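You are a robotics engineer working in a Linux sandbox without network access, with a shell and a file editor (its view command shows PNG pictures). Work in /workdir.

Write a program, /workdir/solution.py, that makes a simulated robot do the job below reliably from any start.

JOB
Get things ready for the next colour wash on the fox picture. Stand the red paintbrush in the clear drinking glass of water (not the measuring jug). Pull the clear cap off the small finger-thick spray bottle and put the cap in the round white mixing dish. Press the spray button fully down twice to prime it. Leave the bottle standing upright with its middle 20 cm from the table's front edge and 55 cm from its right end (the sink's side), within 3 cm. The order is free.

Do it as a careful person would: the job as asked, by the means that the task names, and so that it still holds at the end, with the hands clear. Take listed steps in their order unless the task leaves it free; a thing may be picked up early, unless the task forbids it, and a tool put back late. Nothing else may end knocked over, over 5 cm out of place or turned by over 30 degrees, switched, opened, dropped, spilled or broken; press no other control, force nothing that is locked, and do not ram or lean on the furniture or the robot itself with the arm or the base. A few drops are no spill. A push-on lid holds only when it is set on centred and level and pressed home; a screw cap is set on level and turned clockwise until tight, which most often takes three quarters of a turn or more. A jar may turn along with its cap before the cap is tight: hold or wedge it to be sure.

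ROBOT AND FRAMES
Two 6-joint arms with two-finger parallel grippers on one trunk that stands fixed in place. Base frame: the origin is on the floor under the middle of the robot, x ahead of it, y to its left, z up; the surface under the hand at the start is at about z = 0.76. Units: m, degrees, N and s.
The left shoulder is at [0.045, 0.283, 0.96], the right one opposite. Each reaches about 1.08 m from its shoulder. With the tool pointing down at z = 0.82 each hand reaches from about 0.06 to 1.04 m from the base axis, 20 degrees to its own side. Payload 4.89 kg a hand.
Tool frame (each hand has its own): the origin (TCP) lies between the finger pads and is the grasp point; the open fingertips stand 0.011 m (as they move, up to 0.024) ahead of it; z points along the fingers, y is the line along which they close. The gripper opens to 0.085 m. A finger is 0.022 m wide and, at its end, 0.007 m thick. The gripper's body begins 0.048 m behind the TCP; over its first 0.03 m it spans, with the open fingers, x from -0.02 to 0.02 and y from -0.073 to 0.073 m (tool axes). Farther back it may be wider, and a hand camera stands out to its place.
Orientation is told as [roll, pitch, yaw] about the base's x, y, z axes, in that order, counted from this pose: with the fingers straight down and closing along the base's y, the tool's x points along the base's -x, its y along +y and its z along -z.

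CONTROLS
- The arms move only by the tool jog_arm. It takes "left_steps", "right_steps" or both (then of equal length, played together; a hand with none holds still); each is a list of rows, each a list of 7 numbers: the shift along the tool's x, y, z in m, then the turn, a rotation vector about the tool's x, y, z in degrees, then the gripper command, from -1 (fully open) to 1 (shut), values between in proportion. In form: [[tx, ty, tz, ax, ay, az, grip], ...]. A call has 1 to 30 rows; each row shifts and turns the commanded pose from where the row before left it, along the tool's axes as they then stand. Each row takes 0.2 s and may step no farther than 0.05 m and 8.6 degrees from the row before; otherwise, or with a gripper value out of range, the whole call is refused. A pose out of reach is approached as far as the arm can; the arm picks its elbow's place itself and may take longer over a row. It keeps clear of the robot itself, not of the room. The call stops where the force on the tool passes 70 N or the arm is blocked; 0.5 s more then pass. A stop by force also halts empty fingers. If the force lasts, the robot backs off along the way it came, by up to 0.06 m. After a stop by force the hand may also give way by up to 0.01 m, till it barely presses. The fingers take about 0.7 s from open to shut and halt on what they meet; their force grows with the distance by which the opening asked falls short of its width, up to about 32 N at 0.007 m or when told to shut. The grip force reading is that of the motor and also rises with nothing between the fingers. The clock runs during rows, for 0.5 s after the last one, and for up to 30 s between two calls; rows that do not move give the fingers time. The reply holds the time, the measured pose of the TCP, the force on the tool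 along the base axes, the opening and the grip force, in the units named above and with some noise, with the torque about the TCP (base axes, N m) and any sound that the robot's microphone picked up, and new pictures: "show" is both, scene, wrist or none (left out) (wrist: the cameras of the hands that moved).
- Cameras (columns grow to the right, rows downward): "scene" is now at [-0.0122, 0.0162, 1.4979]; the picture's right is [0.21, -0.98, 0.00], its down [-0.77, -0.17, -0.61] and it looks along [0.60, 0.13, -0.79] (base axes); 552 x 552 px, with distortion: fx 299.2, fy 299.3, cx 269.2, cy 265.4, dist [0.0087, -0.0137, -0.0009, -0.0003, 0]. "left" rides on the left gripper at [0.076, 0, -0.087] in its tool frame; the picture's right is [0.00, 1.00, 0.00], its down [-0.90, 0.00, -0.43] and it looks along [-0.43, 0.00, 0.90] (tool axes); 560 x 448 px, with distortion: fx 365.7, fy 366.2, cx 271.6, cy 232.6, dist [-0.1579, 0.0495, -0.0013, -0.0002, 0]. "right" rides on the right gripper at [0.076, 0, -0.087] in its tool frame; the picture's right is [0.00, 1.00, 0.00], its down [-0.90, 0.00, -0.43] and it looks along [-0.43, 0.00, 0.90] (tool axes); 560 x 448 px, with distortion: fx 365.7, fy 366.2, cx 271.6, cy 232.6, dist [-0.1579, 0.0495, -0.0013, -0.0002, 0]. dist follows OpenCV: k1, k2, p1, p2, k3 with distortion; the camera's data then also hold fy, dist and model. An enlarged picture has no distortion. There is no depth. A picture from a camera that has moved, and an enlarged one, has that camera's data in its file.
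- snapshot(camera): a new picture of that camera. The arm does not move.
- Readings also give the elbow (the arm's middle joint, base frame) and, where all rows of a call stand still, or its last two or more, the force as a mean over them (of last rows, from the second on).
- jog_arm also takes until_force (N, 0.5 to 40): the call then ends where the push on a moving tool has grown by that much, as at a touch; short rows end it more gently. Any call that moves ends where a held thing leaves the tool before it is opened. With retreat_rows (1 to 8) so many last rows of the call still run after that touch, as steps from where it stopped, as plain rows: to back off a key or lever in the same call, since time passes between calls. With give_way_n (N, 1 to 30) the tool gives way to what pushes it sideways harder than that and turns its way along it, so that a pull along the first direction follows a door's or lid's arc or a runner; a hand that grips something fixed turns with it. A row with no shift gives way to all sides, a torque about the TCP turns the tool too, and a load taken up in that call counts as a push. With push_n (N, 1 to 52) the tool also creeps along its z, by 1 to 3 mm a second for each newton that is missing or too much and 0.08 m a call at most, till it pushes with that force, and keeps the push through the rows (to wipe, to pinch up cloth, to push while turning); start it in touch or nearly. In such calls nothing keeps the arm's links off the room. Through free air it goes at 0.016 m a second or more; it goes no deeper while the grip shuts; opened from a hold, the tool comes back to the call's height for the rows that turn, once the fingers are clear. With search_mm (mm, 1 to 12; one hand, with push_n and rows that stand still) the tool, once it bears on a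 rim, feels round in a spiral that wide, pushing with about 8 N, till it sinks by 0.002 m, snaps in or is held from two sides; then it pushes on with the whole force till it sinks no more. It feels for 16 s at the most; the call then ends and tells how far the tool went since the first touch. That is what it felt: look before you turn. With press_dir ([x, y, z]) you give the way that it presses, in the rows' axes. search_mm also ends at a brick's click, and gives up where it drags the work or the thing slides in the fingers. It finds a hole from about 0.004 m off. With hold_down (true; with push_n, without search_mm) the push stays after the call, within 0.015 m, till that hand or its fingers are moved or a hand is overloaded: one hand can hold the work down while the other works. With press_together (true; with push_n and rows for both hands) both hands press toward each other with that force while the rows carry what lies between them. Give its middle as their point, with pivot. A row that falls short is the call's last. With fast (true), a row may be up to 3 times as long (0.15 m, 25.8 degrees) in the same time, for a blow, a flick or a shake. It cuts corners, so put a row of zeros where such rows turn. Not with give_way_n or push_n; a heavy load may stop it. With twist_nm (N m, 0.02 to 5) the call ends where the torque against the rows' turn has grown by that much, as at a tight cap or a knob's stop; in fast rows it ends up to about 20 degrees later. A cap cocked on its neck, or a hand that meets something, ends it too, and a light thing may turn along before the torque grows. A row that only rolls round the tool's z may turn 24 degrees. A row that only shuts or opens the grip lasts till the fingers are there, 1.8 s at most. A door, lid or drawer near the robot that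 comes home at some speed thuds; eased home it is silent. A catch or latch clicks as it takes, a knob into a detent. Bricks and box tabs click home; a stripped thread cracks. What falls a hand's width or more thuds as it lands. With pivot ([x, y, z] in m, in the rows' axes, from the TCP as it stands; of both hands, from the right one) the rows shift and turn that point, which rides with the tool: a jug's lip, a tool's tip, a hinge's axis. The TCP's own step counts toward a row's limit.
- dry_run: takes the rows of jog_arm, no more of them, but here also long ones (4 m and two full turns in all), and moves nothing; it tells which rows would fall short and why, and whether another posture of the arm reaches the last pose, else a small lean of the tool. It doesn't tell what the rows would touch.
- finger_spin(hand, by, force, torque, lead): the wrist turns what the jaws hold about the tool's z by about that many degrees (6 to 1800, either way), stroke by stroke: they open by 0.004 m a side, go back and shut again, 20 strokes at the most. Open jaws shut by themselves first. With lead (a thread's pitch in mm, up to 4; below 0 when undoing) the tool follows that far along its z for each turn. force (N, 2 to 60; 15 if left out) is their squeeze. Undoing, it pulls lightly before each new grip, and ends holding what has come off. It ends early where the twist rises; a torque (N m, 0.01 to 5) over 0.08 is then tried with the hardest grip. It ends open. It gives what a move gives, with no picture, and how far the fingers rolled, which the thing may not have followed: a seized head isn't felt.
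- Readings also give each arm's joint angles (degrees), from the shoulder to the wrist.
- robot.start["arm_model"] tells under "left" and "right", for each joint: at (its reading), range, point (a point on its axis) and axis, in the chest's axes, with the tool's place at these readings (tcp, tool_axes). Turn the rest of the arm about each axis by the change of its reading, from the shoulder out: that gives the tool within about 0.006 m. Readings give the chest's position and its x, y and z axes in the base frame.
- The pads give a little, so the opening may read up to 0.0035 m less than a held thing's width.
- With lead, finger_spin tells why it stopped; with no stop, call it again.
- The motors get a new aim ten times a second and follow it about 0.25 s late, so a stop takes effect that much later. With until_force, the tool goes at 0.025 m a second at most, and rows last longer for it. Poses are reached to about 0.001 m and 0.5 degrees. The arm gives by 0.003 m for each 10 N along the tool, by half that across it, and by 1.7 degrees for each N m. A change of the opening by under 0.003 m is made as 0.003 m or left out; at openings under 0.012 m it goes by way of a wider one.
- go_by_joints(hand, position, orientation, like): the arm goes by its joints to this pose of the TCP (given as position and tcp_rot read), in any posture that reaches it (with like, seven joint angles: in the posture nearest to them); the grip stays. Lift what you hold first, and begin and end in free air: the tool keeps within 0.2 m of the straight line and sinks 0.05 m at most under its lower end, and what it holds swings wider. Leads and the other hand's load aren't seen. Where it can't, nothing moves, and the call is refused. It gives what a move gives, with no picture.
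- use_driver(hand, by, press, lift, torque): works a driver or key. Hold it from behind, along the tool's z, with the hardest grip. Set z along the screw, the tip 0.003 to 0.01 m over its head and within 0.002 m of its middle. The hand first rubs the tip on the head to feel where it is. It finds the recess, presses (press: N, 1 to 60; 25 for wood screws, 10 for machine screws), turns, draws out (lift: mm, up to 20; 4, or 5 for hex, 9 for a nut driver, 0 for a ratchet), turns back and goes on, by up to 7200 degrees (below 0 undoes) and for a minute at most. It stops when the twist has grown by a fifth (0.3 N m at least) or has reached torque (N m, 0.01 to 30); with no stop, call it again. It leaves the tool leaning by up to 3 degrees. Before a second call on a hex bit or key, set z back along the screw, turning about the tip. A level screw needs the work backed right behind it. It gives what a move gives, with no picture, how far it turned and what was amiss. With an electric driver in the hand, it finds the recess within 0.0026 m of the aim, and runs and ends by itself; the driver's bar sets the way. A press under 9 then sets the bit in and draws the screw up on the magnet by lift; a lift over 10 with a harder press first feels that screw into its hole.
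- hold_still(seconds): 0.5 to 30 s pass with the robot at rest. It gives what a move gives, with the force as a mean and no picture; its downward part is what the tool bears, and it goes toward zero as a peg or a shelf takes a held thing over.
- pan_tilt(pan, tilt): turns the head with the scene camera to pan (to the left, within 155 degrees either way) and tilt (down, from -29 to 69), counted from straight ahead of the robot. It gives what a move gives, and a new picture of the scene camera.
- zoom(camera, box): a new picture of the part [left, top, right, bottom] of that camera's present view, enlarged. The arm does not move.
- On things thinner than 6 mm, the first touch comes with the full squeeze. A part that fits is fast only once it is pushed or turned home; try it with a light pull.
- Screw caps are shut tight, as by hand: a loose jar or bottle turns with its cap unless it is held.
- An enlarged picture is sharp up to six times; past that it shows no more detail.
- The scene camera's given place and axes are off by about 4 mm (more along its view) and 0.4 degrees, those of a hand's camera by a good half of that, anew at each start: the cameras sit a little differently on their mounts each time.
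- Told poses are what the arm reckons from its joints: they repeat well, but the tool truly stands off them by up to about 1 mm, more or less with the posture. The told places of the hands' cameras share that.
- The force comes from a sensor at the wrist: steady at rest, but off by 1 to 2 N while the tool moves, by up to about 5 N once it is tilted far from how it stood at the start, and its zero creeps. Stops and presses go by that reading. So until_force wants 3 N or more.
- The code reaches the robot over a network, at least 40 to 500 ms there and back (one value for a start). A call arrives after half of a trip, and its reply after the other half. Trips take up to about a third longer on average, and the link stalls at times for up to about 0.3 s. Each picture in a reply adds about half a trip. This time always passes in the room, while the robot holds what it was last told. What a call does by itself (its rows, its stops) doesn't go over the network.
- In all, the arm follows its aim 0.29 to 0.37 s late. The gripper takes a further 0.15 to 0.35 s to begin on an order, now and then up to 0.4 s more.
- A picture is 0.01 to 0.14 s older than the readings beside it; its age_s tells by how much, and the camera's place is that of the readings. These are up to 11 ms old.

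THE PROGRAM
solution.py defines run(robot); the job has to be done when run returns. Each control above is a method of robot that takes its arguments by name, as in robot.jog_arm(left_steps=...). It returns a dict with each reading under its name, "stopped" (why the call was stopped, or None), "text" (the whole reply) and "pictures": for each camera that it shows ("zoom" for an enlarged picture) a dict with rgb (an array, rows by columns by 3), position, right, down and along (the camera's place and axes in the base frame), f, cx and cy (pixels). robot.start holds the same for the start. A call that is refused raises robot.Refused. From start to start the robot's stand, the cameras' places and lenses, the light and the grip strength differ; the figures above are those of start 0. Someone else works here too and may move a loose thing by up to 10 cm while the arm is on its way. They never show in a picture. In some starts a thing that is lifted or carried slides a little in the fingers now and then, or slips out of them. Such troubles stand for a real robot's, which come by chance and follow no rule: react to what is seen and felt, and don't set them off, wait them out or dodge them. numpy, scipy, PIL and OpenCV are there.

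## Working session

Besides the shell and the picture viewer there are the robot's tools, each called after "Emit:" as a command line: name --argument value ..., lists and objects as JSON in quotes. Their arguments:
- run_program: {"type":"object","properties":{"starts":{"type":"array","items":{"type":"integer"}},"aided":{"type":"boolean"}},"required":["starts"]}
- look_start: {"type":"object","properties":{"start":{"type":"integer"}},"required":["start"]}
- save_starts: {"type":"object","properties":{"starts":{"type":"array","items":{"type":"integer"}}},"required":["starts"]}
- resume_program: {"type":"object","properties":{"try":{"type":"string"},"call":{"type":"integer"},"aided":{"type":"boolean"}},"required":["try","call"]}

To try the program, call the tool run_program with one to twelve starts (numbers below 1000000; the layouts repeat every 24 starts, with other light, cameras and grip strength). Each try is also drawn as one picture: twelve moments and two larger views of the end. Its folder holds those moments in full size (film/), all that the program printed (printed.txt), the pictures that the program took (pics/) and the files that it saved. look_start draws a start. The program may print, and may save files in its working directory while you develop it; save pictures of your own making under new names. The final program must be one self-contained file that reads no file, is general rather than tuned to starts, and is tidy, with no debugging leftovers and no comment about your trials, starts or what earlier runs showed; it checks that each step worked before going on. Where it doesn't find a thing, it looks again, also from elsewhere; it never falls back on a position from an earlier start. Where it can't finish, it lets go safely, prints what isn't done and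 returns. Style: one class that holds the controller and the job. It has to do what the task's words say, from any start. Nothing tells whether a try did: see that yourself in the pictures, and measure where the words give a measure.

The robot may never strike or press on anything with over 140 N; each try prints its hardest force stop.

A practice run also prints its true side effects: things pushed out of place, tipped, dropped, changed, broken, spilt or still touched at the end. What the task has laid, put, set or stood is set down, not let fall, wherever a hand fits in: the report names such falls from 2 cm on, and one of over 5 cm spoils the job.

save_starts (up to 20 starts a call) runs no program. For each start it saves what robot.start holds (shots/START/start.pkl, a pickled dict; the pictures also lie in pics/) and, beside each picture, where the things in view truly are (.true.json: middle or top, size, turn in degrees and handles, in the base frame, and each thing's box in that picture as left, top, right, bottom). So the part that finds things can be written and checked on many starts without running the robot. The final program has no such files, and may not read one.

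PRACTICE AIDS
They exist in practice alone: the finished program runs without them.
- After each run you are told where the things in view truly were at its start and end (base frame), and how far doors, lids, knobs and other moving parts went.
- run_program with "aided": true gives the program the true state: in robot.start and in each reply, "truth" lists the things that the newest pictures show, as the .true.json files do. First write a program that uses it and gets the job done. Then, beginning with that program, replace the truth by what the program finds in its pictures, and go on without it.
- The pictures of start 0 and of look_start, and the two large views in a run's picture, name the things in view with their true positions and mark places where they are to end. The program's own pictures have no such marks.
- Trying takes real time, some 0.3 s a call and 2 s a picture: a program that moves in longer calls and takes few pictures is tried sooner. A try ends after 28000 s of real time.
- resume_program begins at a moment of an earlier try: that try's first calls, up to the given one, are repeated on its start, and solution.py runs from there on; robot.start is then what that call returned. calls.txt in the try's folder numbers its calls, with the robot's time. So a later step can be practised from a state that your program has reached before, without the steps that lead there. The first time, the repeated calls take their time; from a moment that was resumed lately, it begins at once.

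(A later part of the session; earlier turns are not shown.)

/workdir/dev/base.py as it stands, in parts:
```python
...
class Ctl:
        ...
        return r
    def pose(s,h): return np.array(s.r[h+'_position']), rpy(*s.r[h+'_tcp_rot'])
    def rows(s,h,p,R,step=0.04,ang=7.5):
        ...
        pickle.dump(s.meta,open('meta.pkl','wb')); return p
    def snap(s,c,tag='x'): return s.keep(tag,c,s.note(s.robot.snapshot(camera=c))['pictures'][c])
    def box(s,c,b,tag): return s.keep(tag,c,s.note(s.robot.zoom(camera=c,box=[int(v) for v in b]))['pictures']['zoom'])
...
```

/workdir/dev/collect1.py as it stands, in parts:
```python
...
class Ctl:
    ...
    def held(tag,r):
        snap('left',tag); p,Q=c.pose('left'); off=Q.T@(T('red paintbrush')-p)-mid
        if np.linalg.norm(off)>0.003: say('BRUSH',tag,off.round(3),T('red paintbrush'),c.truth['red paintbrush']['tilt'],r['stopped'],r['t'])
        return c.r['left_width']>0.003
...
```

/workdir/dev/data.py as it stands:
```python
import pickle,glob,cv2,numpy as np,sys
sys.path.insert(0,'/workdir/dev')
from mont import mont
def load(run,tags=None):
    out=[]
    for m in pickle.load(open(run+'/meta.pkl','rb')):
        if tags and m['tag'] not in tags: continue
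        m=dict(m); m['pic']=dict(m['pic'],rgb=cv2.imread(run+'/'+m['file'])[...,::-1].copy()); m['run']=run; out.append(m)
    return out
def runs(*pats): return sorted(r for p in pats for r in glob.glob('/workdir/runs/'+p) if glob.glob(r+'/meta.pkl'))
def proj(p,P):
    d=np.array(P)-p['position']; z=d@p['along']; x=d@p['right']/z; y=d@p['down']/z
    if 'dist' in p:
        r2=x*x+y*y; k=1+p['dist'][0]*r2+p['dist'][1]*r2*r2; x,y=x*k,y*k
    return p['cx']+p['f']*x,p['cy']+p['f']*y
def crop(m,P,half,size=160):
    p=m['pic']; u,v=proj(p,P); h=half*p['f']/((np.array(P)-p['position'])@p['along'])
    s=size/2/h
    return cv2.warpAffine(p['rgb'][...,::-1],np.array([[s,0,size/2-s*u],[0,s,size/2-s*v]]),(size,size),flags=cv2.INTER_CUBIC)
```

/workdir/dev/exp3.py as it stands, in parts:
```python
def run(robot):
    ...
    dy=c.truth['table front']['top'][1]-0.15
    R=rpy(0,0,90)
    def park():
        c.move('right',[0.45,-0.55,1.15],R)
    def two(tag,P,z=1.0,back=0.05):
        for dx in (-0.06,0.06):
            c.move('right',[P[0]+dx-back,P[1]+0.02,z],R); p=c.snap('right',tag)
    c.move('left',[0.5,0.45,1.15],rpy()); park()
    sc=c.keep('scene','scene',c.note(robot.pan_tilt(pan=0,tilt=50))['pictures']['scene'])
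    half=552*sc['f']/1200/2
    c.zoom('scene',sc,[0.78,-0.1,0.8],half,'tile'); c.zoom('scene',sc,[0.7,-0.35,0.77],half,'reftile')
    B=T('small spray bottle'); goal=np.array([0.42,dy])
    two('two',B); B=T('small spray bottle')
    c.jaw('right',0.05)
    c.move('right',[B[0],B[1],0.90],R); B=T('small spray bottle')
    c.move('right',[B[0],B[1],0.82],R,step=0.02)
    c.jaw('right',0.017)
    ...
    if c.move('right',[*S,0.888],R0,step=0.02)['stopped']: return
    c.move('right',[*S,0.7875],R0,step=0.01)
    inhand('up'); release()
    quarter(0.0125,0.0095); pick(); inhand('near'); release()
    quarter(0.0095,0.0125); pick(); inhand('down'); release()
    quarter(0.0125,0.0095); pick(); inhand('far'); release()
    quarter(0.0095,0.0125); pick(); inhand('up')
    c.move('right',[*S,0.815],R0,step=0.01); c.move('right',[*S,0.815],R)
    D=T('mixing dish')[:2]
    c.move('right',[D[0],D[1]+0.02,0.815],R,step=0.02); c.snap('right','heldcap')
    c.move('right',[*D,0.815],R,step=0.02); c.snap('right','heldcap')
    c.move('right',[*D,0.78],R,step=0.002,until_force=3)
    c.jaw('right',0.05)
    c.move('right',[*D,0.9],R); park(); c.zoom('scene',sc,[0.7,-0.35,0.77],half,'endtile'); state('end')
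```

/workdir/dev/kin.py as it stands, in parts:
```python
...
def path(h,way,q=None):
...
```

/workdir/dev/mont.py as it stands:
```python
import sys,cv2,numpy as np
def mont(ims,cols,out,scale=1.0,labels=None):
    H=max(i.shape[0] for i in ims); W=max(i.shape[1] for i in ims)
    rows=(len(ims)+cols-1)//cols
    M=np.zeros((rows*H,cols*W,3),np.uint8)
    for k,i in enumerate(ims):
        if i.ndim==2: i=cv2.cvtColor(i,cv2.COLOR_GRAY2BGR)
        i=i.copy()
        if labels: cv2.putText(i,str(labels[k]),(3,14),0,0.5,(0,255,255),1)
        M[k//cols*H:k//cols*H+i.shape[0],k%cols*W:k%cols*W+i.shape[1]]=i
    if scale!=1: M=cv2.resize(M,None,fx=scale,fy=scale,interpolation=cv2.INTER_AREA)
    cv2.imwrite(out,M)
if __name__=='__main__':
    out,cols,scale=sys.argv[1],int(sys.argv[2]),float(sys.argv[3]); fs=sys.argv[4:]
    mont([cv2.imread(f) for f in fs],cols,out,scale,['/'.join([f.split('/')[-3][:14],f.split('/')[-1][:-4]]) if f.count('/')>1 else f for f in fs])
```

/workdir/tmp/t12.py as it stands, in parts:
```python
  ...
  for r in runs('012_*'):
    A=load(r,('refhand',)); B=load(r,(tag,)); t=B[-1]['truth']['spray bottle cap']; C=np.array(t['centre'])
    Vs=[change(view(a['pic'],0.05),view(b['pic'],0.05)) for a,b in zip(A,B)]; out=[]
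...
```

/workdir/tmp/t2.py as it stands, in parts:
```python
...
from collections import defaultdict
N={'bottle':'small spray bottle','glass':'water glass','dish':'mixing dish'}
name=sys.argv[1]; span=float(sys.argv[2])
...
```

View /workdir/tmp/m.png

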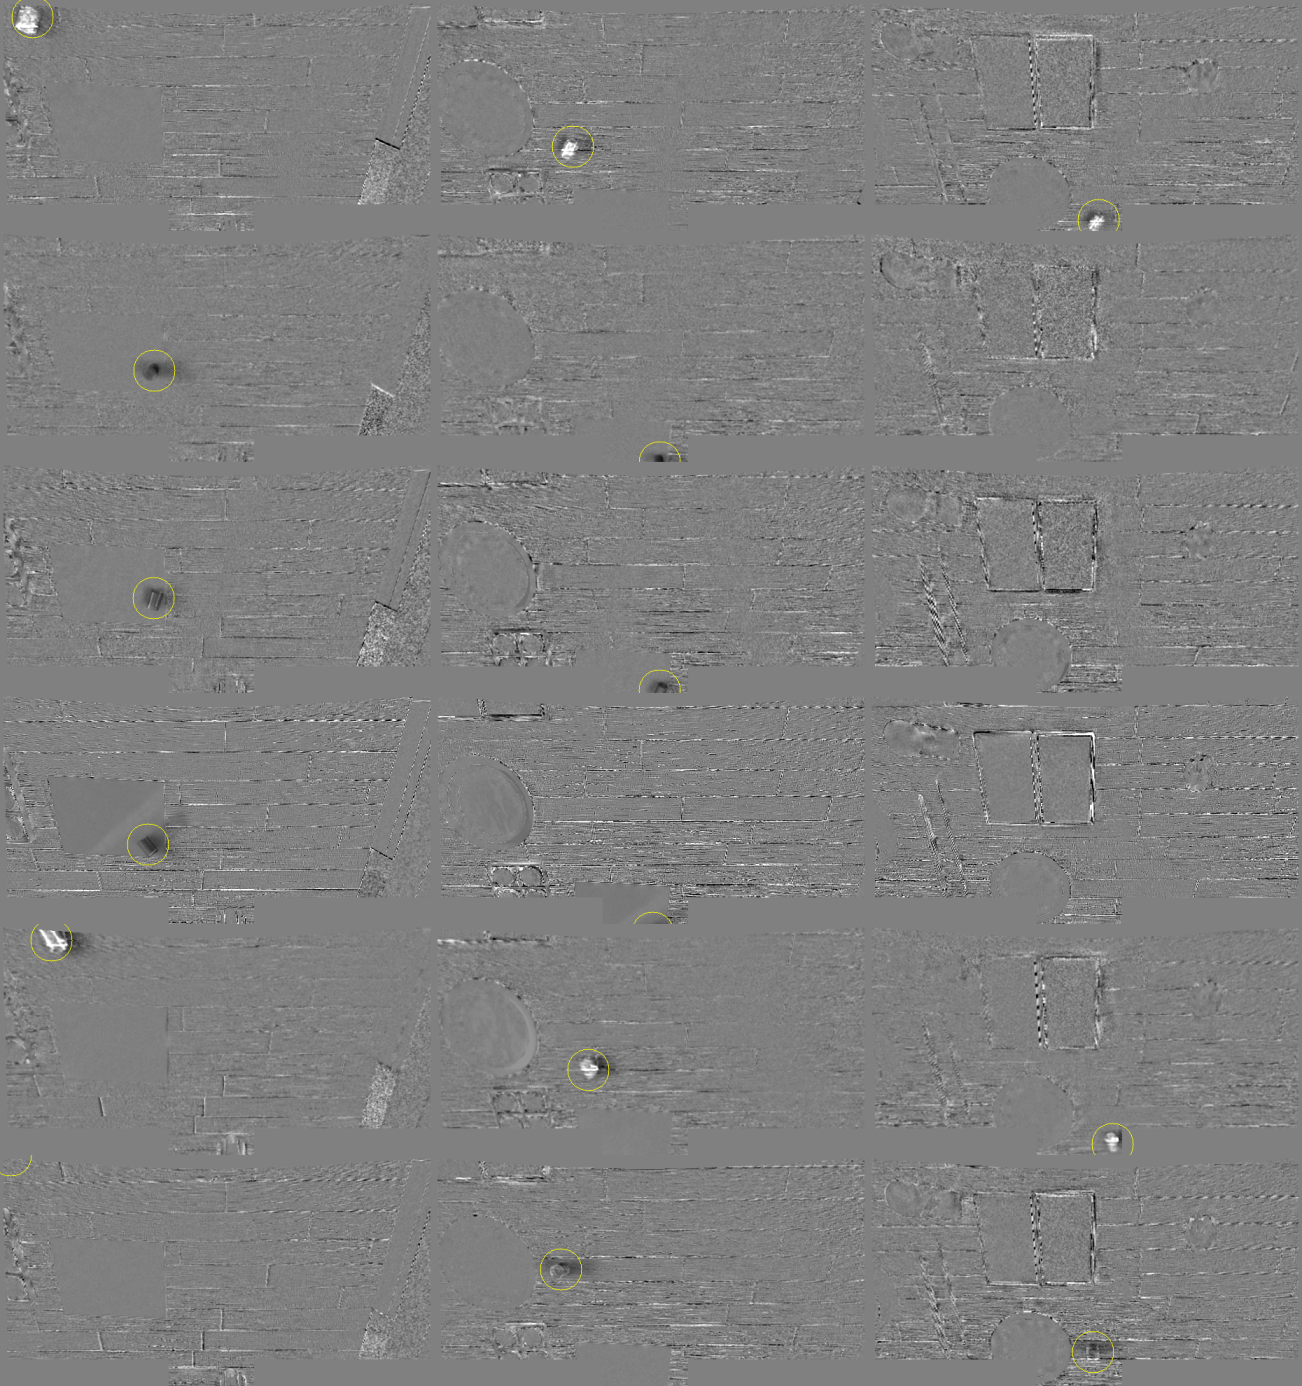

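```bash
cd /workdir; cat > dev/main.py <<'E'
"""Get the table ready for the next colour wash.

The right hand stands the spray bottle at its place, pulls off the cap and primes the pump while
the left hand holds the bottle. The left hand then stands the red brush in the water glass.
Things are found by matching their outlines in the pictures; lengths are in metres, angles in
degrees, and a thing's place is the point of the table top under its middle.
"""
from types import SimpleNamespace

import cv2
import numpy as np
from scipy.spatial.transform import Rotation

AHEAD, LEFT, UP = np.eye(3)
TABLE = 0.76
FROM_FRONT, FROM_RIGHT = 0.20, 0.55
TRIES = 4

# The robot. A hand's attitude is (pitch, yaw).
SHOULDERS = {"left": np.array([0.045, 0.283, 0.96]), "right": np.array([0.045, -0.283, 0.96])}
PARKED = {"left": (0.5, 0.45, 1.15), "right": (0.45, -0.55, 1.15)}
UPRIGHT = (0, 90)
WRIST_REACH, WRIST_TO_TCP, FINGERTIP, OPEN = 0.875, 0.3, 0.024, 0.085
HOVER, CLOSE_VIEW, WIDE_VIEW = 0.14, 0.24, 0.36  # heights of the TCP over the table
GENTLE = 0.017  # the opening that holds the bottle or its cap without crushing it

# The things. An outline is made of rings (radius, height, half arc, contrast) and of a pair of
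# straight sides (radius, from, to). Contrast is 1 for brighter inside, -1 for darker, 0 for either.
# A match above `sure` counts as the thing.
BOTTLE = SimpleNamespace(
    name="spray bottle", hand="right", sure=0.5, length=0.0865, radius=0.0098,
    rings=[(0.0058, 0.0865, 180, 0), (0.0098, 0.065, 100, 0), (0.0098, 0.051, 80, 0),
           (0.0095, 0.001, 80, 0)],
    sides=[(0.0098, 0.003, 0.065)])
CAP = SimpleNamespace(
    name="cap", sure=0.18, length=0.025, radius=0.0095, seat=0.065,
    rings=[(0.0092, 0, 180, 0), (0.0092, 0.025, 180, 0)], sides=[(0.0093, 0.001, 0.024)])
GLASS = SimpleNamespace(
    name="water glass", hand="left", sure=0.5, length=0.114, radius=0.04, floor=0.012,
    rings=[(0.0395, 0.114, 180, -1), (0.036, 0.114, 180, 1), (0.0377, 0.114, 180, 0)], sides=[])
DISH = SimpleNamespace(
    name="mixing dish", hand="right", sure=0.85, length=0.016, radius=0.06, floor=0.005,
    rings=[(0.06, 0.016, 180, 1)], sides=[])
BRUSH = SimpleNamespace(
    name="red brush", hand="left", sure=0.85, length=0.184, radius=0.004, handle=0.137)


# ---------------------------------------------------------------------------------- geometry

def norm(vectors):
    return np.linalg.norm(vectors, axis=-1)


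def unit(vectors):
    return vectors / (norm(vectors)[..., None] + 1e-12)


def wrap(angle):
    return (angle + 180) % 360 - 180


def heading(angle):
    return np.array([np.cos(np.radians(angle)), np.sin(np.radians(angle)), 0])


def azimuth(vector):
    return np.degrees(np.arctan2(vector[1], vector[0]))


def at_height(point, height):
    return np.array([point[0], point[1], TABLE + height])


def tool_axes(pitch, yaw, roll=0):
    """The tool's x, y and z axes as columns."""
    return Rotation.from_euler("xyz", [roll, pitch, yaw], degrees=True).as_matrix() * [-1, 1, -1]


def patch(centre, span, step, u=AHEAD, v=LEFT):
    """A square grid of points round a centre; its columns run along u and its rows along v."""
    offsets = np.arange(-span, span + step / 2, step)
    return centre + offsets[None, :, None] * u + offsets[:, None, None] * v


def within_reach(hand, point):
    """The point, drawn towards the shoulder as far as a hand that points down needs it."""
    offset = point - SHOULDERS[hand]
    limit = np.sqrt(WRIST_REACH ** 2 - (offset[2] + WRIST_TO_TCP) ** 2)
    offset[:2] *= min(1, limit / norm(offset[:2]))
    return SHOULDERS[hand] + offset


# ---------------------------------------------------------------------------------- pictures

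def blur(image, sigma):
    if np.iscomplexobj(image):
        return blur(image.real, sigma) + 1j * blur(image.imag, sigma)
    return cv2.GaussianBlur(np.asarray(image, np.float32), (0, 0), sigma)


def make_view(picture, opening=None):
    """A picture freed of distortion; with a hand's opening, its fingers are masked out."""
    rgb, f, cx, cy = picture["rgb"], picture["f"], picture["cx"], picture["cy"]
    usable = np.ones(rgb.shape[:2], np.uint8)
    margin = 30 if "dist" in picture else 0
    pinhole = np.array([[f, 0, cx + margin], [0, f, cy + margin], [0, 0, 1]])
    if margin:
        lens = np.array([[f, 0, cx], [0, picture.get("fy", f), cy], [0, 0, 1]])
        size = (rgb.shape[1] + 2 * margin, rgb.shape[0] + 2 * margin)
        maps = cv2.initUndistortRectifyMap(lens, np.array(picture["dist"], float), None, pinhole,
                                           size, cv2.CV_32FC1)
        rgb = cv2.remap(rgb, *maps, cv2.INTER_CUBIC, borderMode=cv2.BORDER_REPLICATE)
        usable = cv2.remap(usable, *maps, cv2.INTER_NEAREST)
    usable = np.pad(usable[1:-1, 1:-1], 1) > 0
    if opening is not None:
        row, column = np.indices(usable.shape) - margin
        usable &= ((row - cy) / f < 0.09) | (abs(column - cx) / f < opening / 0.28)
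    axes = np.array([picture["right"], picture["down"], picture["along"]], float)
    view = SimpleNamespace(rgb=rgb.astype(np.float32), usable=usable, f=f, axes=axes,
                           eye=np.array(picture["position"], float), matrix=pinhole @ axes)
    return with_tone(view, np.log(view.rgb.mean(2) + 15))


def with_tone(view, tone):
    """Give the view its log brightness and, as complex numbers, the directions of its edges."""
    scale = max(0.8, 0.0005 * view.f / (view.eye[2] - TABLE))
    smooth = blur(tone, scale)
    slope = cv2.Sobel(smooth, -1, 1, 0) + 1j * cv2.Sobel(smooth, -1, 0, 1)
    slope *= view.usable * scale / 8
    power, faint = abs(slope) ** 2, 0.008 ** 2
    view.tone = tone
    view.signed_edges = slope / np.sqrt(power + faint)
    view.edges = blur(slope ** 2, scale) / (blur(power, scale) + faint)
    return view


def project(view, points):
    """Columns and rows of the points; what is out of view lands on the unusable border."""
    rays = (points - view.eye) @ view.matrix.T
    depth = np.maximum(rays[..., 2], 1e-3)
    rows, columns = view.usable.shape
    return (np.clip(rays[..., 0] / depth, 0, columns - 1).astype(np.float32),
            np.clip(rays[..., 1] / depth, 0, rows - 1).astype(np.float32))


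def pixel(view, points):
    column, row = project(view, points)
    return (row + 0.5).astype(int), (column + 0.5).astype(int)


def sees(view, points):
    return view.usable[pixel(view, points)]


def sample(view, image, grid):
    return cv2.remap(image, *project(view, grid), cv2.INTER_LINEAR)


def difference(before, after):
    """A view of what has changed between two views from the same station."""
    slide = np.eye(3) + np.outer(after.eye - before.eye, UP) / (TABLE - after.eye[2])
    warp = before.matrix @ slide @ np.linalg.inv(after.matrix)
    warp = (warp / warp[2, 2]).astype(np.float32)
    usable = (before.usable & after.usable).astype(np.uint8)
    try:
        warp = cv2.findTransformECC(after.tone, before.tone, warp.copy(), cv2.MOTION_HOMOGRAPHY,
                                    (cv2.TERM_CRITERIA_COUNT, 15, 0), usable, 3)[1]
    except cv2.error:
        pass  # the cameras' told places still align the two roughly
    tone = after.tone - cv2.warpPerspective(
        before.tone, warp, usable.shape[::-1], flags=cv2.INTER_CUBIC | cv2.WARP_INVERSE_MAP,
        borderMode=cv2.BORDER_REPLICATE)
    change = SimpleNamespace(**vars(after))
    change.usable = cv2.erode(usable, np.ones((9, 9))) > 0
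    return with_tone(change, (tone - np.median(tone[change.usable])) * change.usable)


# ---------------------------------------------------------------------------------- the table

def flatness(views, grid):
    """Near 1 where two views agree on the table's plane, near 0 elsewhere; and where both see."""
    grains = []
    for view in views:
        tone = sample(view, blur(view.tone, 0.8), grid)
        grain = blur(tone, 0.8) - blur(tone, 2.5)
        grains.append(grain / np.sqrt(blur(grain ** 2, 2) + 1e-5))
    a, b = grains
    agreement = blur(a * b, 2.5) / np.sqrt(blur(a * a, 2.5) * blur(b * b, 2.5) + 1e-3)
    return agreement, sees(views[0], grid) & sees(views[1], grid)


def colour_edge(views, start, along, across):
    """Strength and offset of the clearest straight change of colour close to a line."""
    offsets = np.arange(-0.02, 0.02, 0.001)
    grid = start + np.linspace(0.02, 0.38, 180)[:, None, None] * along + offsets[:, None] * across
    steps = 0
    for view in views:
        colour = np.log(sample(view, view.rgb, grid) + 15)
        colour -= 0.8 * colour.mean(2, keepdims=True)
        profile = (colour * sees(view, grid).all(1)[:, None, None]).mean(0)
        steps = steps + norm(profile[3:] - profile[:-3])
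    return steps.max(), (offsets[steps.argmax()] + 0.0015) * across


def table_corner(views, centre):
    """The table's front right corner and the heading of its right end, or None."""
    fits = []
    for turn in range(-10, 11, 2):
        grid = patch(centre, 0.32, 0.002, heading(turn), heading(turn + 90))
        flat, seen = flatness(views, grid)
        gain = ((flat - 0.5) * seen)[::-1, ::-1].cumsum(0).cumsum(1)[::-1, ::-1]
        i, j = np.unravel_index(gain.argmax(), gain.shape)
        top, beside, before = (flat[part][seen[part]]
                               for part in (np.s_[i:, j:], np.s_[:i, j:], np.s_[i:, :j]))
        if (min(top.size, beside.size, before.size) > 500 and top.mean() > 0.7
                and max(beside.mean(), before.mean()) < 0.35):
            fits.append((gain[i, j], grid[i, j], turn))
    if not fits:
        return None
    _, corner, rough = max(fits, key=lambda fit: fit[0])
    fits = []
    for turn in rough + np.arange(-3, 3.1, 0.2):
        end, end_offset = colour_edge(views, corner, heading(turn), heading(turn + 90))
        front, front_offset = colour_edge(views, corner, heading(turn + 90), heading(turn))
        fits.append((end + front, corner + end_offset + front_offset, turn))
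    return max(fits, key=lambda fit: fit[0])[1:]


# ---------------------------------------------------------------------------------- round things

def sighting(score, place, axis):
    return SimpleNamespace(score=score, place=place, axis=axis, standing=axis[2] > 0.5)


def outline_match(views, thing, places, axes, count):
    """For each part of the outline and each pose, how well `count` points of it lie on edges."""
    axes = np.broadcast_to(axes, places.shape)[:, None]
    lying = 1 - axes[..., 2:]
    feet = places[:, None] + lying * (thing.radius * UP - thing.length / 2 * axes)
    total = seen = 0
    for view in views:
        side = unit(np.cross(axes, view.eye - feet))
        front = np.cross(side, axes)
        parts = []
        for radius, height, arc, contrast in thing.rings:
            angle = np.radians(arc * (2 * np.arange(count) + 1 - count) / count)[:, None]
            cos, sin = np.cos(angle), np.sin(angle)
            parts.append((feet + height * axes + radius * (cos * front + sin * side),
                          cos * side - sin * front, contrast))
        for radius, low, high in thing.sides:
            line = feet + np.linspace(low, high, count)[:, None] * axes
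            parts += [(line + radius * side, axes, 0), (line - radius * side, axes, 0)]
        votes, shares = [], []
        for points, tangents, contrast in parts:
            normal = np.cross(points - view.eye, tangents) @ (view.axes[0] - 1j * view.axes[1])
            normal /= abs(normal) + 1e-12
            at = pixel(view, points)
            if contrast:
                vote = -contrast * view.signed_edges[at] * normal
            else:
                vote = view.edges[at] * normal ** 2
            votes.append((vote.real * view.usable[at]).mean(1))
            shares.append(view.usable[at].mean(1))
        total, seen = total + np.array(votes), seen + np.array(shares)
    return total / np.maximum(seen, 0.8 * min(len(views), 2))


def find_round(views, thing, places, axes=(UP,), count=1):
    """The best sightings of a round thing at any of these places, with any of these axes."""
    def score(places, axes):
        parts = outline_match(views, thing, places, axes, 20)
        return np.exp(np.log(np.maximum(parts, 0.05)).mean(0))

    places, axes = places.reshape(-1, 3), np.array(axes)
    places = places[np.any([sees(view, places + thing.length / 2 * UP) for view in views], 0)]
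    if not len(places):
        return []
    few = 24 // (len(thing.rings) + 2 * len(thing.sides))
    rough = np.concatenate([outline_match(views, thing, chunk, axis, few).mean(0) for axis in axes
                            for chunk in np.array_split(places, 1 + len(places) // 3000)])
    best = np.argsort(-rough)[:3000]
    places, axes = places[best % len(places)], axes[best // len(places)]
    scores, found = score(places, axes), []
    while len(found) < count + 3 and scores.max() > 0:
        k = scores.argmax()
        near = patch(places[k], 0.002, 0.0005).reshape(-1, 3)
        fine = score(near, axes[k])
        found.append(sighting(fine.max(), near[fine.argmax()], axes[k]))
        scores[norm(places - places[k]) < 0.02] = 0
    return sorted(found, key=lambda seen: -seen.score)[:count]


def find_cap(changes, centre, span, axes, count=1):
    """Sightings of the cap, which is too clear to be seen other than as a change."""
    grid = patch(centre, span, 0.0015)
    middles = grid + CAP.radius * UP
    shade = sum(sample(view, blur(abs(blur(view.tone, 3)), 5), middles) * sees(view, middles)
                for view in changes)
    changed = shade > 0.03 * np.maximum(sum(sees(view, middles) * 1 for view in changes), 1.5)
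    return [seen for seen in find_round(changes, CAP, grid[changed], axes, count)
            if seen.score > CAP.sure]


def open_end_down(bare, view, middle):
    """Whether the table's grain shows better through the held cap's lower end than its upper."""
    centre = view.eye + (middle - view.eye) * (TABLE - view.eye[2]) / (middle[2] - view.eye[2])
    grid = patch(centre, 0.04, 0.0004)
    behind, through = (sample(v, blur(v.rgb.mean(2), 1), grid) for v in (bare, view))
    behind, through = (blur(image, 1) - blur(image, 5) for image in (behind, through))
    rays, ends = grid - view.eye, []
    for end in (middle - CAP.length / 2 * UP, middle + CAP.length / 2 * UP):
        crossings = view.eye + rays * (end[2] - view.eye[2]) / rays[..., 2:]
        ends.append(norm(crossings - end) < 0.0055)
    both = ends[0] | ends[1]
    shifted = (np.roll(behind, (i, j), (0, 1)) for i in range(-4, 5) for j in range(-4, 5))
    behind = max(shifted, key=lambda image: (image * through)[both].sum() / norm(image[both]))
    lower, upper = ((behind * through)[end].sum() / (behind ** 2)[end].sum() for end in ends)
    return lower > upper


# ---------------------------------------------------------------------------------- the brush

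def redness(view):
    rgb = view.rgb * np.median(view.rgb) / np.median(view.rgb[view.usable], 0)
    return np.clip((rgb[..., 0] - rgb[..., 1:].max(2)) / (rgb[..., 0] + 10) / 0.6, 0, 1)


def find_handle(view, centre, span, u=AHEAD, v=LEFT, fingers=None):
    """Sightings (none or one) of the tapered red handle in a plane: its middle and its way to
    the bristles. The part round `fingers` is taken to be hidden."""
    red = redness(view)
    along, across = np.meshgrid(np.arange(-0.0125, 0.15, 0.005), np.arange(-4, 5) * 0.002,
                                indexing="ij")
    radius = np.interp(along, [0, 0.8 * BRUSH.handle, BRUSH.handle], [0.002, 0.0045, 0.003])
    inside = (along > 0) & (along < BRUSH.handle)
    model = np.clip((radius - abs(across)) / 0.002 + 0.5, 0, 1) * inside
    core, thin, thick = inside[:, 0], np.s_[:, 3:9], np.s_[:, 21:27]

    def best(middles, angle):
        cos, sin = heading(angle)[:2]
        axis, normal = cos * u + sin * v, cos * v - sin * u
        points = (middles[:, None, None] + (along - BRUSH.handle / 2)[..., None] * axis
                  + across[..., None] * normal)
        at = pixel(view, points)
        seen = view.usable[at] & (fingers is None or norm(points - fingers) > 0.022)
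        found, wanted = red[at] * seen, model * seen
        likeness = (found * wanted).sum((1, 2)) / np.sqrt(
            (found ** 2).sum((1, 2)) * (wanted ** 2).sum((1, 2)) + 1e-6)
        length = np.maximum(seen[:, core, 4].sum(1), core.sum() * (0.9 if fingers is None else 0.6))
        unbroken = (found[:, core, 3:6].max(2) > 0.5).sum(1) / length
        taper = found[thick].sum((1, 2)) / (found[thin].sum((1, 2)) + 1)
        scores = likeness * unbroken * np.minimum(1, taper / 1.25)
        return scores.max(), middles[scores.argmax()], angle, axis

    middles = patch(centre, span, 0.003, u, v).reshape(-1, 3)
    middles = middles[(red * view.usable)[pixel(view, middles)] > 0.7]
    if not len(middles):
        return []
    _, middle, angle, _ = max((best(middles, a) for a in range(0, 360, 3)), key=lambda fit: fit[0])
    middles = patch(middle, 0.006, 0.001, u, v).reshape(-1, 3)
    score, middle, _, axis = max((best(middles, angle + a) for a in np.arange(-3, 3.1, 0.5)),
                                 key=lambda fit: fit[0])
    return [sighting(score, middle, axis)]


def handle_on_rim(views, glass):
    """Whether all views show the red handle leaning out over the glass's rim."""
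    lines = np.array([
        glass + GLASS.length * UP + (GLASS.radius - 0.007) * heading(turn)
        + np.linspace(-0.02, 0.04, 20)[:, None] * unit(UP + lean * heading(turn + skew))
        for turn in range(0, 360, 4) for lean in (0.3, 0.4, 0.5, 0.6, 0.7)
        for skew in (-30, -15, 0, 15, 30)])
    shares = []
    for view in views:
        at = pixel(view, lines)
        red = cv2.dilate(redness(view), np.ones((7, 7)))[at] > 0.6
        shares.append((red & view.usable[at]).sum(1) / np.maximum(view.usable[at].sum(1), 10))
    return np.min(shares, 0).max() > 0.8


def search(views, thing, centre, span, count=1):
    """The best sightings of the bottle, glass, dish or brush round a point of the table."""
    if thing is BRUSH:
        found = [seen for view in views
                 for seen in find_handle(view, at_height(centre, BRUSH.radius), span)]
        return sorted(found, key=lambda seen: -seen.score)[:count]
    return find_round(views, thing, patch(at_height(centre, 0), span, 0.0015), count=count)


# ---------------------------------------------------------------------------------- the robot

class WashSetup:
    """The controller and the job. A step that goes wrong raises RuntimeError and is tried anew."""

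    def __init__(self, robot):
        self.robot = robot
        self.readings = dict(robot.start)
        self.aim = {hand: self.measured(hand) for hand in PARKED}
        self.opening = {hand: OPEN for hand in PARKED}
        self.held = {hand: None for hand in PARKED}  # the thing that the hand carries
        self.rest = {}  # by hand: a pose at which that thing rests on the table
        self.places = {}  # by name: where a thing was last
        self.scene, self.tiles = None, []
        self.goal = None
        self.dish_views, self.path_views = [], []  # the table as it looks without the cap
        self.cap_on, self.cap_set_down, self.pulls, self.presses = True, False, 0, 0
        self.bottle = self.glass = None

    # ------------------------------------------------------------------------------ moving

    def call(self, control, **arguments):
        reply = getattr(self.robot, control)(**arguments)
        self.readings.update(reply)
        return reply

    def measured(self, hand):
        """The TCP's position and its (pitch, yaw, roll)."""
        return (np.array(self.readings[hand + "_position"], float),
                np.roll(np.array(self.readings[hand + "_tcp_rot"], float), -1))

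    def position(self, hand):
        return self.aim[hand][0]

    def width(self, hand):
        return self.readings[hand + "_width"]

    def grips(self, hand):
        return self.width(hand) > self.opening[hand] + 0.001

    def grip_command(self, hand):
        return 1 - 2 * self.opening[hand] / OPEN

    def jog(self, hand, target, attitude=None, step=0.04, pressing=False, **options):
        """Go straight to a pose as far as that works. Returns the last reply."""
        start, was = self.aim[hand]
        target = np.array(target, float)
        angles = np.array([*(was[:2] if attitude is None else attitude), 0.0])
        count = 1 + int(max(norm(target - start) / step, norm(angles - was) / 7.5))
        frames = [tool_axes(*between) for between in np.linspace(was, angles, count + 1)]
        rows = [np.r_[a.T @ (target - start) / count,
                      Rotation.from_matrix(a.T @ b).as_rotvec(degrees=True),
                      self.grip_command(hand)].tolist() for a, b in zip(frames, frames[1:])]
        for first in range(0, count, 30):
            reply = self.call("jog_arm", **{hand + "_steps": rows[first:first + 30]}, **options)
            position, reached = self.measured(hand)
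            reached = (was + angles) / 2 + wrap(reached - (was + angles) / 2)
            planned = start + (target - start) * min(1, (first + 30) / count)
            astray = norm(position - planned) > 0.003 and not pressing
            if reply["stopped"] or astray:
                break
        askew = norm(wrap(reached - angles)) > 3 and not pressing
        self.aim[hand] = (position, reached) if reply["stopped"] or astray or askew else (
            target, angles)
        if self.held[hand] and not self.grips(hand):
            thing, self.held[hand] = self.held[hand], None
            self.places[thing.name] = at_height(position, 0)
            raise RuntimeError(f"the {thing.name} slipped out of the fingers")
        return reply

    def move(self, hand, target, attitude=None, step=0.04):
        """Go through free air to a pose."""
        for _ in range(2):
            reply = self.jog(hand, target, attitude, step)
            if norm(self.position(hand) - target) < 0.003:
                return
            if reply["stopped"]:
                break
        raise RuntimeError(f"the {hand} hand did not arrive: {reply['stopped'] or 'out of reach'}")

    def feel(self, hand, target, force=3):
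        """Go slowly towards a point until something is touched. Returns whether it was."""
        return bool(self.jog(hand, target, step=0.005, until_force=force)["stopped"])

    def travel(self, hand, target, attitude):
        """Go to a pose over the things on the table, rising first if the hand is low."""
        here = self.position(hand)
        height = min(target[2] - TABLE, CLOSE_VIEW)
        if here[2] < TABLE + height - 0.01:
            self.move(hand, within_reach(hand, at_height(here, height)))
        self.move(hand, np.array(target, float), attitude)

    def reachable_yaw(self, hand, place, yaw):
        """The yaw, or the nearest one to it, that the wrist's last joint allows over a place."""
        middle = azimuth(place - SHOULDERS[hand]) + (-10 if hand == "left" else 10)
        return middle + np.clip(wrap(yaw - middle), -168, 168)

    def park(self, hand):
        if norm(self.position(hand) - PARKED[hand]) > 0.01 and not self.grips(hand):
            self.travel(hand, PARKED[hand], UPRIGHT)

    # ------------------------------------------------------------------------------ handling

    def jaws(self, hand, opening):
        if opening != self.opening[hand]:
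            self.opening[hand] = opening
            self.call("jog_arm", **{hand + "_steps": [[0] * 6 + [self.grip_command(hand)]]})

    def grasp(self, hand, thing):
        """Close the fingers. Returns whether they hold something as thick as the thing."""
        self.jaws(hand, 0 if thing is BRUSH else GENTLE)
        if self.grips(hand) and abs(self.width(hand) - 2 * thing.radius) < 0.003:
            self.held[hand], self.rest[hand] = thing, self.aim[hand]
        return self.held[hand] is thing

    def pick(self, hand, thing, place, yaw):
        """Take a low thing from above, with the fingertips just over what it lies on."""
        self.jaws(hand, 2 * thing.radius + 0.022)
        self.travel(hand, at_height(place, HOVER / 2), (0, self.reachable_yaw(hand, place, yaw)))
        self.feel(hand, at_height(place, 0.015), force=4)
        self.move(hand, self.position(hand) + (0.001 if thing is BRUSH else 0.004) * UP)
        return self.grasp(hand, thing)

    def lower(self, hand, target):
        """Lower what the hand holds until it bears on something at about the target."""
        for _ in range(3):
            touched = self.feel(hand, target - 0.02 * UP)
            if self.position(hand)[2] < target[2] + 0.008:
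                break
        if not touched or self.position(hand)[2] > target[2] + 0.025:
            raise RuntimeError(f"the {self.held[hand].name} found no firm place to rest")

    def carry(self, hand, target, attitude, lift=0.03):
        """Carry what the hand holds low over the table and lower it at the target."""
        here = self.position(hand)
        height = max(here[2], max(target[2], self.rest[hand][0][2]) + lift) - TABLE
        self.move(hand, at_height(here, height), step=0.01)
        self.move(hand, at_height(target, height), attitude, step=0.02)
        self.lower(hand, target)

    def release(self, hand, retreat=0.08):
        """Let go and draw the fingers back along their length."""
        self.held[hand] = None
        self.jaws(hand, min(OPEN, max(self.opening[hand], self.width(hand) + 0.022)))
        position, angles = self.aim[hand]
        if position[2] < TABLE + CLOSE_VIEW - 0.02:
            self.jog(hand, position - retreat * tool_axes(*angles)[:, 2], step=0.02)

    def clear_hands(self):
        """Put back whatever is still held, let go and park both hands."""
        for hand in ("right", "left"):
            for action in (self.put_back, self.release, self.park):
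                try:
                    action(hand)
                except (RuntimeError, self.robot.Refused) as trouble:
                    print(f"While clearing the {hand} hand: {trouble}")

    def put_back(self, hand):
        thing = self.held[hand]
        if thing:
            position, angles = self.rest[hand]
            self.places[thing.name] = at_height(position, 0)
            upended = thing is BRUSH and self.aim[hand][1][0] > 20
            self.carry(hand, position, angles[:2], 0.25 if upended else 0.03)

    # ------------------------------------------------------------------------------ looking

    def look(self, hand, position, attitude=UPRIGHT):
        """The hand camera's view from a pose."""
        self.travel(hand, position, attitude)
        view = make_view(self.call("snapshot", camera=hand)["pictures"][hand], self.width(hand))
        view.station = (hand, position, attitude)
        return view

    def look_down(self, hand, place, height, offsets=(0,)):
        """Views of a place from above, with the other hand out of the way."""
        self.park("left" if hand == "right" else "right")
        if not self.grips(hand):
            self.travel(hand, np.maximum(self.position(hand), [-1, -1, TABLE + HOVER]), None)
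            self.jaws(hand, OPEN)
        station = within_reach(hand, at_height(place + [0.01, 0.02, 0], height))
        return [self.look(hand, station + offset * AHEAD) for offset in offsets]

    def close_views(self, hand, place):
        return self.look_down(hand, place, CLOSE_VIEW, (-0.12, 0))

    def enlarge(self, camera, column, row, half):
        box = [int(edge) for edge in (column - half, row - half, column + half, row + half)]
        return make_view(self.call("zoom", camera=camera, box=box)["pictures"]["zoom"])

    def scene_view(self, point):
        """The scene camera's enlarged view of half a metre round a point."""
        if self.scene is None:
            self.scene = self.call("pan_tilt", pan=0, tilt=50)["pictures"]["scene"]
        scene, half = self.scene, 0.23 * self.scene["f"]
        ray = np.array([scene["right"], scene["down"], scene["along"]]) @ (
            point - np.array(scene["position"]))
        middle = scene["f"] * ray[:2] / ray[2] + [scene["cx"], scene["cy"]]
        return self.enlarge("scene", *np.clip(middle, half, len(scene["rgb"]) - half), half)

    def scan(self):
        """Take enlarged scene views of the part of the table that the hands reach."""
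        self.park("left")
        self.park("right")
        centres = [at_height((x, y), 0) for x in (0.72, 0.45) for y in (-0.42, -0.1, 0.22)]
        self.tiles = [(centre, self.scene_view(centre + 0.05 * UP)) for centre in centres]

    def guesses(self, thing):
        """Places where the thing may be, from ever wider looks."""
        def best(tiles, count):
            found = [seen for centre, view in tiles
                     for seen in search([view], thing, centre, 0.21, count)]
            found.sort(key=lambda seen: -seen.score)
            return [seen.place for seen in found[:count] if seen.score > 0.7 * thing.sure]

        def overview(place):
            return [(place, self.look_down(thing.hand, place, WIDE_VIEW)[0])]

        if thing.name in self.places:
            yield self.places[thing.name]
            yield from best(overview(self.places[thing.name]), 2)
        else:
            yield from best(self.tiles, 1)
        self.scan()
        yield from best(self.tiles, 3)
        for y in np.array([-0.15, 0, 0.15, 0.3, 0.45]) * (0.8 if thing.hand == "left" else -1.2):
            for x in (0.72, 0.45):
                yield from best(overview(at_height((x, y), 0)), 1)

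    def locate(self, thing):
        """A sighting of the thing that two close views confirm; they are kept with it."""
        for guess in self.guesses(thing):
            for _ in range(2):
                views = self.close_views(thing.hand, guess)
                found = search(views, thing, guess, 0.12)
                if thing is BOTTLE and not (found and found[0].score > thing.sure):
                    lying = [heading(angle) for angle in range(0, 360, 4)]
                    found += find_round(views, thing, patch(guess, 0.1, 0.002), lying)
                seen = max(found, key=lambda seen: seen.score, default=sighting(0, guess, UP))
                if norm(seen.place - guess) < 0.04 or seen.score < 0.6 * thing.sure:
                    break
                guess = seen.place
            if seen.score > thing.sure:
                seen.views, self.places[thing.name] = views, seen.place
                return seen
        raise RuntimeError(f"the {thing.name} is nowhere to be seen")

    def confirm(self, view, thing, place, span, share=0.8):
        """A sighting of the thing from a last look; an error if it has left its place."""
        found = search([view], thing, place, span)
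        if not found or found[0].score < share * thing.sure:
            raise RuntimeError(f"the {thing.name} is no longer at its place")
        return found[0]

    def find_goal(self):
        """Work out the bottle's place from the table's front right corner."""
        self.park("left")
        for x, y, pitch in ((0.42, -0.58, 15), (0.36, -0.55, 30), (0.4, -0.4, 15)):
            views = [self.look("right", (x + shift, y + shift, 1.1), (pitch, 90))
                     for shift in (0, 0.06)]
            found = table_corner(views, at_height((x, y - 0.007 * (pitch - 15)), 0))
            if found:
                corner, turn = found
                self.goal = corner + FROM_FRONT * heading(turn) + FROM_RIGHT * heading(turn + 90)
                return
        raise RuntimeError("the table's corner is nowhere to be seen")

    # ------------------------------------------------------------------------------ fallen things

    def free_spot(self, fallen):
        """A bare place near the robot with room to turn a thing over, and the views of it."""
        for offset in ((-0.02, -0.25, 0), (-0.03, -0.34, 0), (0.03, -0.3, 0), (-0.06, -0.2, 0)):
            spot = self.goal + offset
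            if norm(spot - fallen) > 0.08:
                views = self.close_views("right", spot)
                flat, seen = flatness(views, patch(spot, 0.06, 0.002))
                if seen.mean() > 0.9 and np.percentile(flat[seen], 5) > 0.3:
                    return spot, views
        raise RuntimeError("there is no free place on the table")

    def fetch(self, thing, seen, spot):
        """Bring a fallen thing to the spot, its foot to the left if it lies."""
        yaw = 90 if seen.standing else azimuth(-seen.axis)
        self.travel("right", at_height(seen.place, HOVER), UPRIGHT)
        for turn in (0, 90, 45, 135) if thing is CAP else (0,):
            if self.pick("right", thing, seen.place, yaw + turn if thing is BOTTLE
                         else (yaw + turn) % 180):
                self.carry("right", np.array([*spot[:2], self.position("right")[2]]), UPRIGHT)
                self.release("right", 0.04)
                return True
            self.release("right", 0.04)
        return False

    def quarter_turn(self, thing, spot, standing):
        """Tip the thing at the spot over by a quarter turn: its left end comes to point down."""
        heights = (thing.length / 2, thing.radius)[::1 if standing else -1]
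        before, after = (at_height(spot, height) - FINGERTIP * tool_axes(pitch, 90)[:, 2]
                         for height, pitch in zip(heights, (-45, 45)))
        self.move("right", before + 0.05 * UP, (-45, 90))
        self.move("right", before, step=0.01)
        if not self.grasp("right", thing):
            raise RuntimeError(f"the {thing.name} was missed")
        self.move("right", before + (thing.length / 2 + 0.01) * UP, step=0.01)
        self.move("right", after + 0.02 * UP, (45, 90))
        self.lower("right", after)
        self.release("right")
        self.places[thing.name] = spot

    def changes(self, earlier):
        """What has changed since these views, apart from the top of the bottle."""
        self.jaws("right", OPEN)
        changes = [difference(view, self.look(*view.station)) for view in earlier]
        top = self.places[BOTTLE.name] + (CAP.seat + CAP.length / 2) * UP
        for view in changes:
            row, column = np.indices(view.usable.shape)
            u, v = project(view, top)
            view.usable &= np.hypot(column - u, row - v) > 0.03 * view.f / norm(top - view.eye)
        return changes

    def recover_cap(self):
        """Find the fallen cap, turn it until its open end is down, and end holding it."""
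        self.clear_hands()
        axes = [UP] + [heading(angle) for angle in range(0, 180, 10)]
        found = find_cap(self.changes(self.path_views + self.dish_views),
                         self.places[CAP.name], 0.35, axes, 3)
        if not found:
            raise RuntimeError("the cap is nowhere to be seen")
        spot, views = self.free_spot(found[0].place)
        self.path_views = self.path_views[:5] + views
        self.jaws("right", 2 * CAP.radius)
        bare = self.peek(spot)
        if not any(self.fetch(CAP, seen, spot) for seen in found):
            raise RuntimeError("the cap could not be picked up")
        self.places[CAP.name] = spot
        for _ in range(6):
            standing = self.pick("right", CAP, spot, 0)  # along a lying cap the jaws stay wider
            if not self.grips("right"):
                break
            self.release("right", 0.04)
            if standing and self.pick("right", CAP, spot, 90):
                grasped = self.position("right")
                view = self.peek(spot)
                middle = at_height(spot, CAP.length / 2) + self.position("right") - grasped
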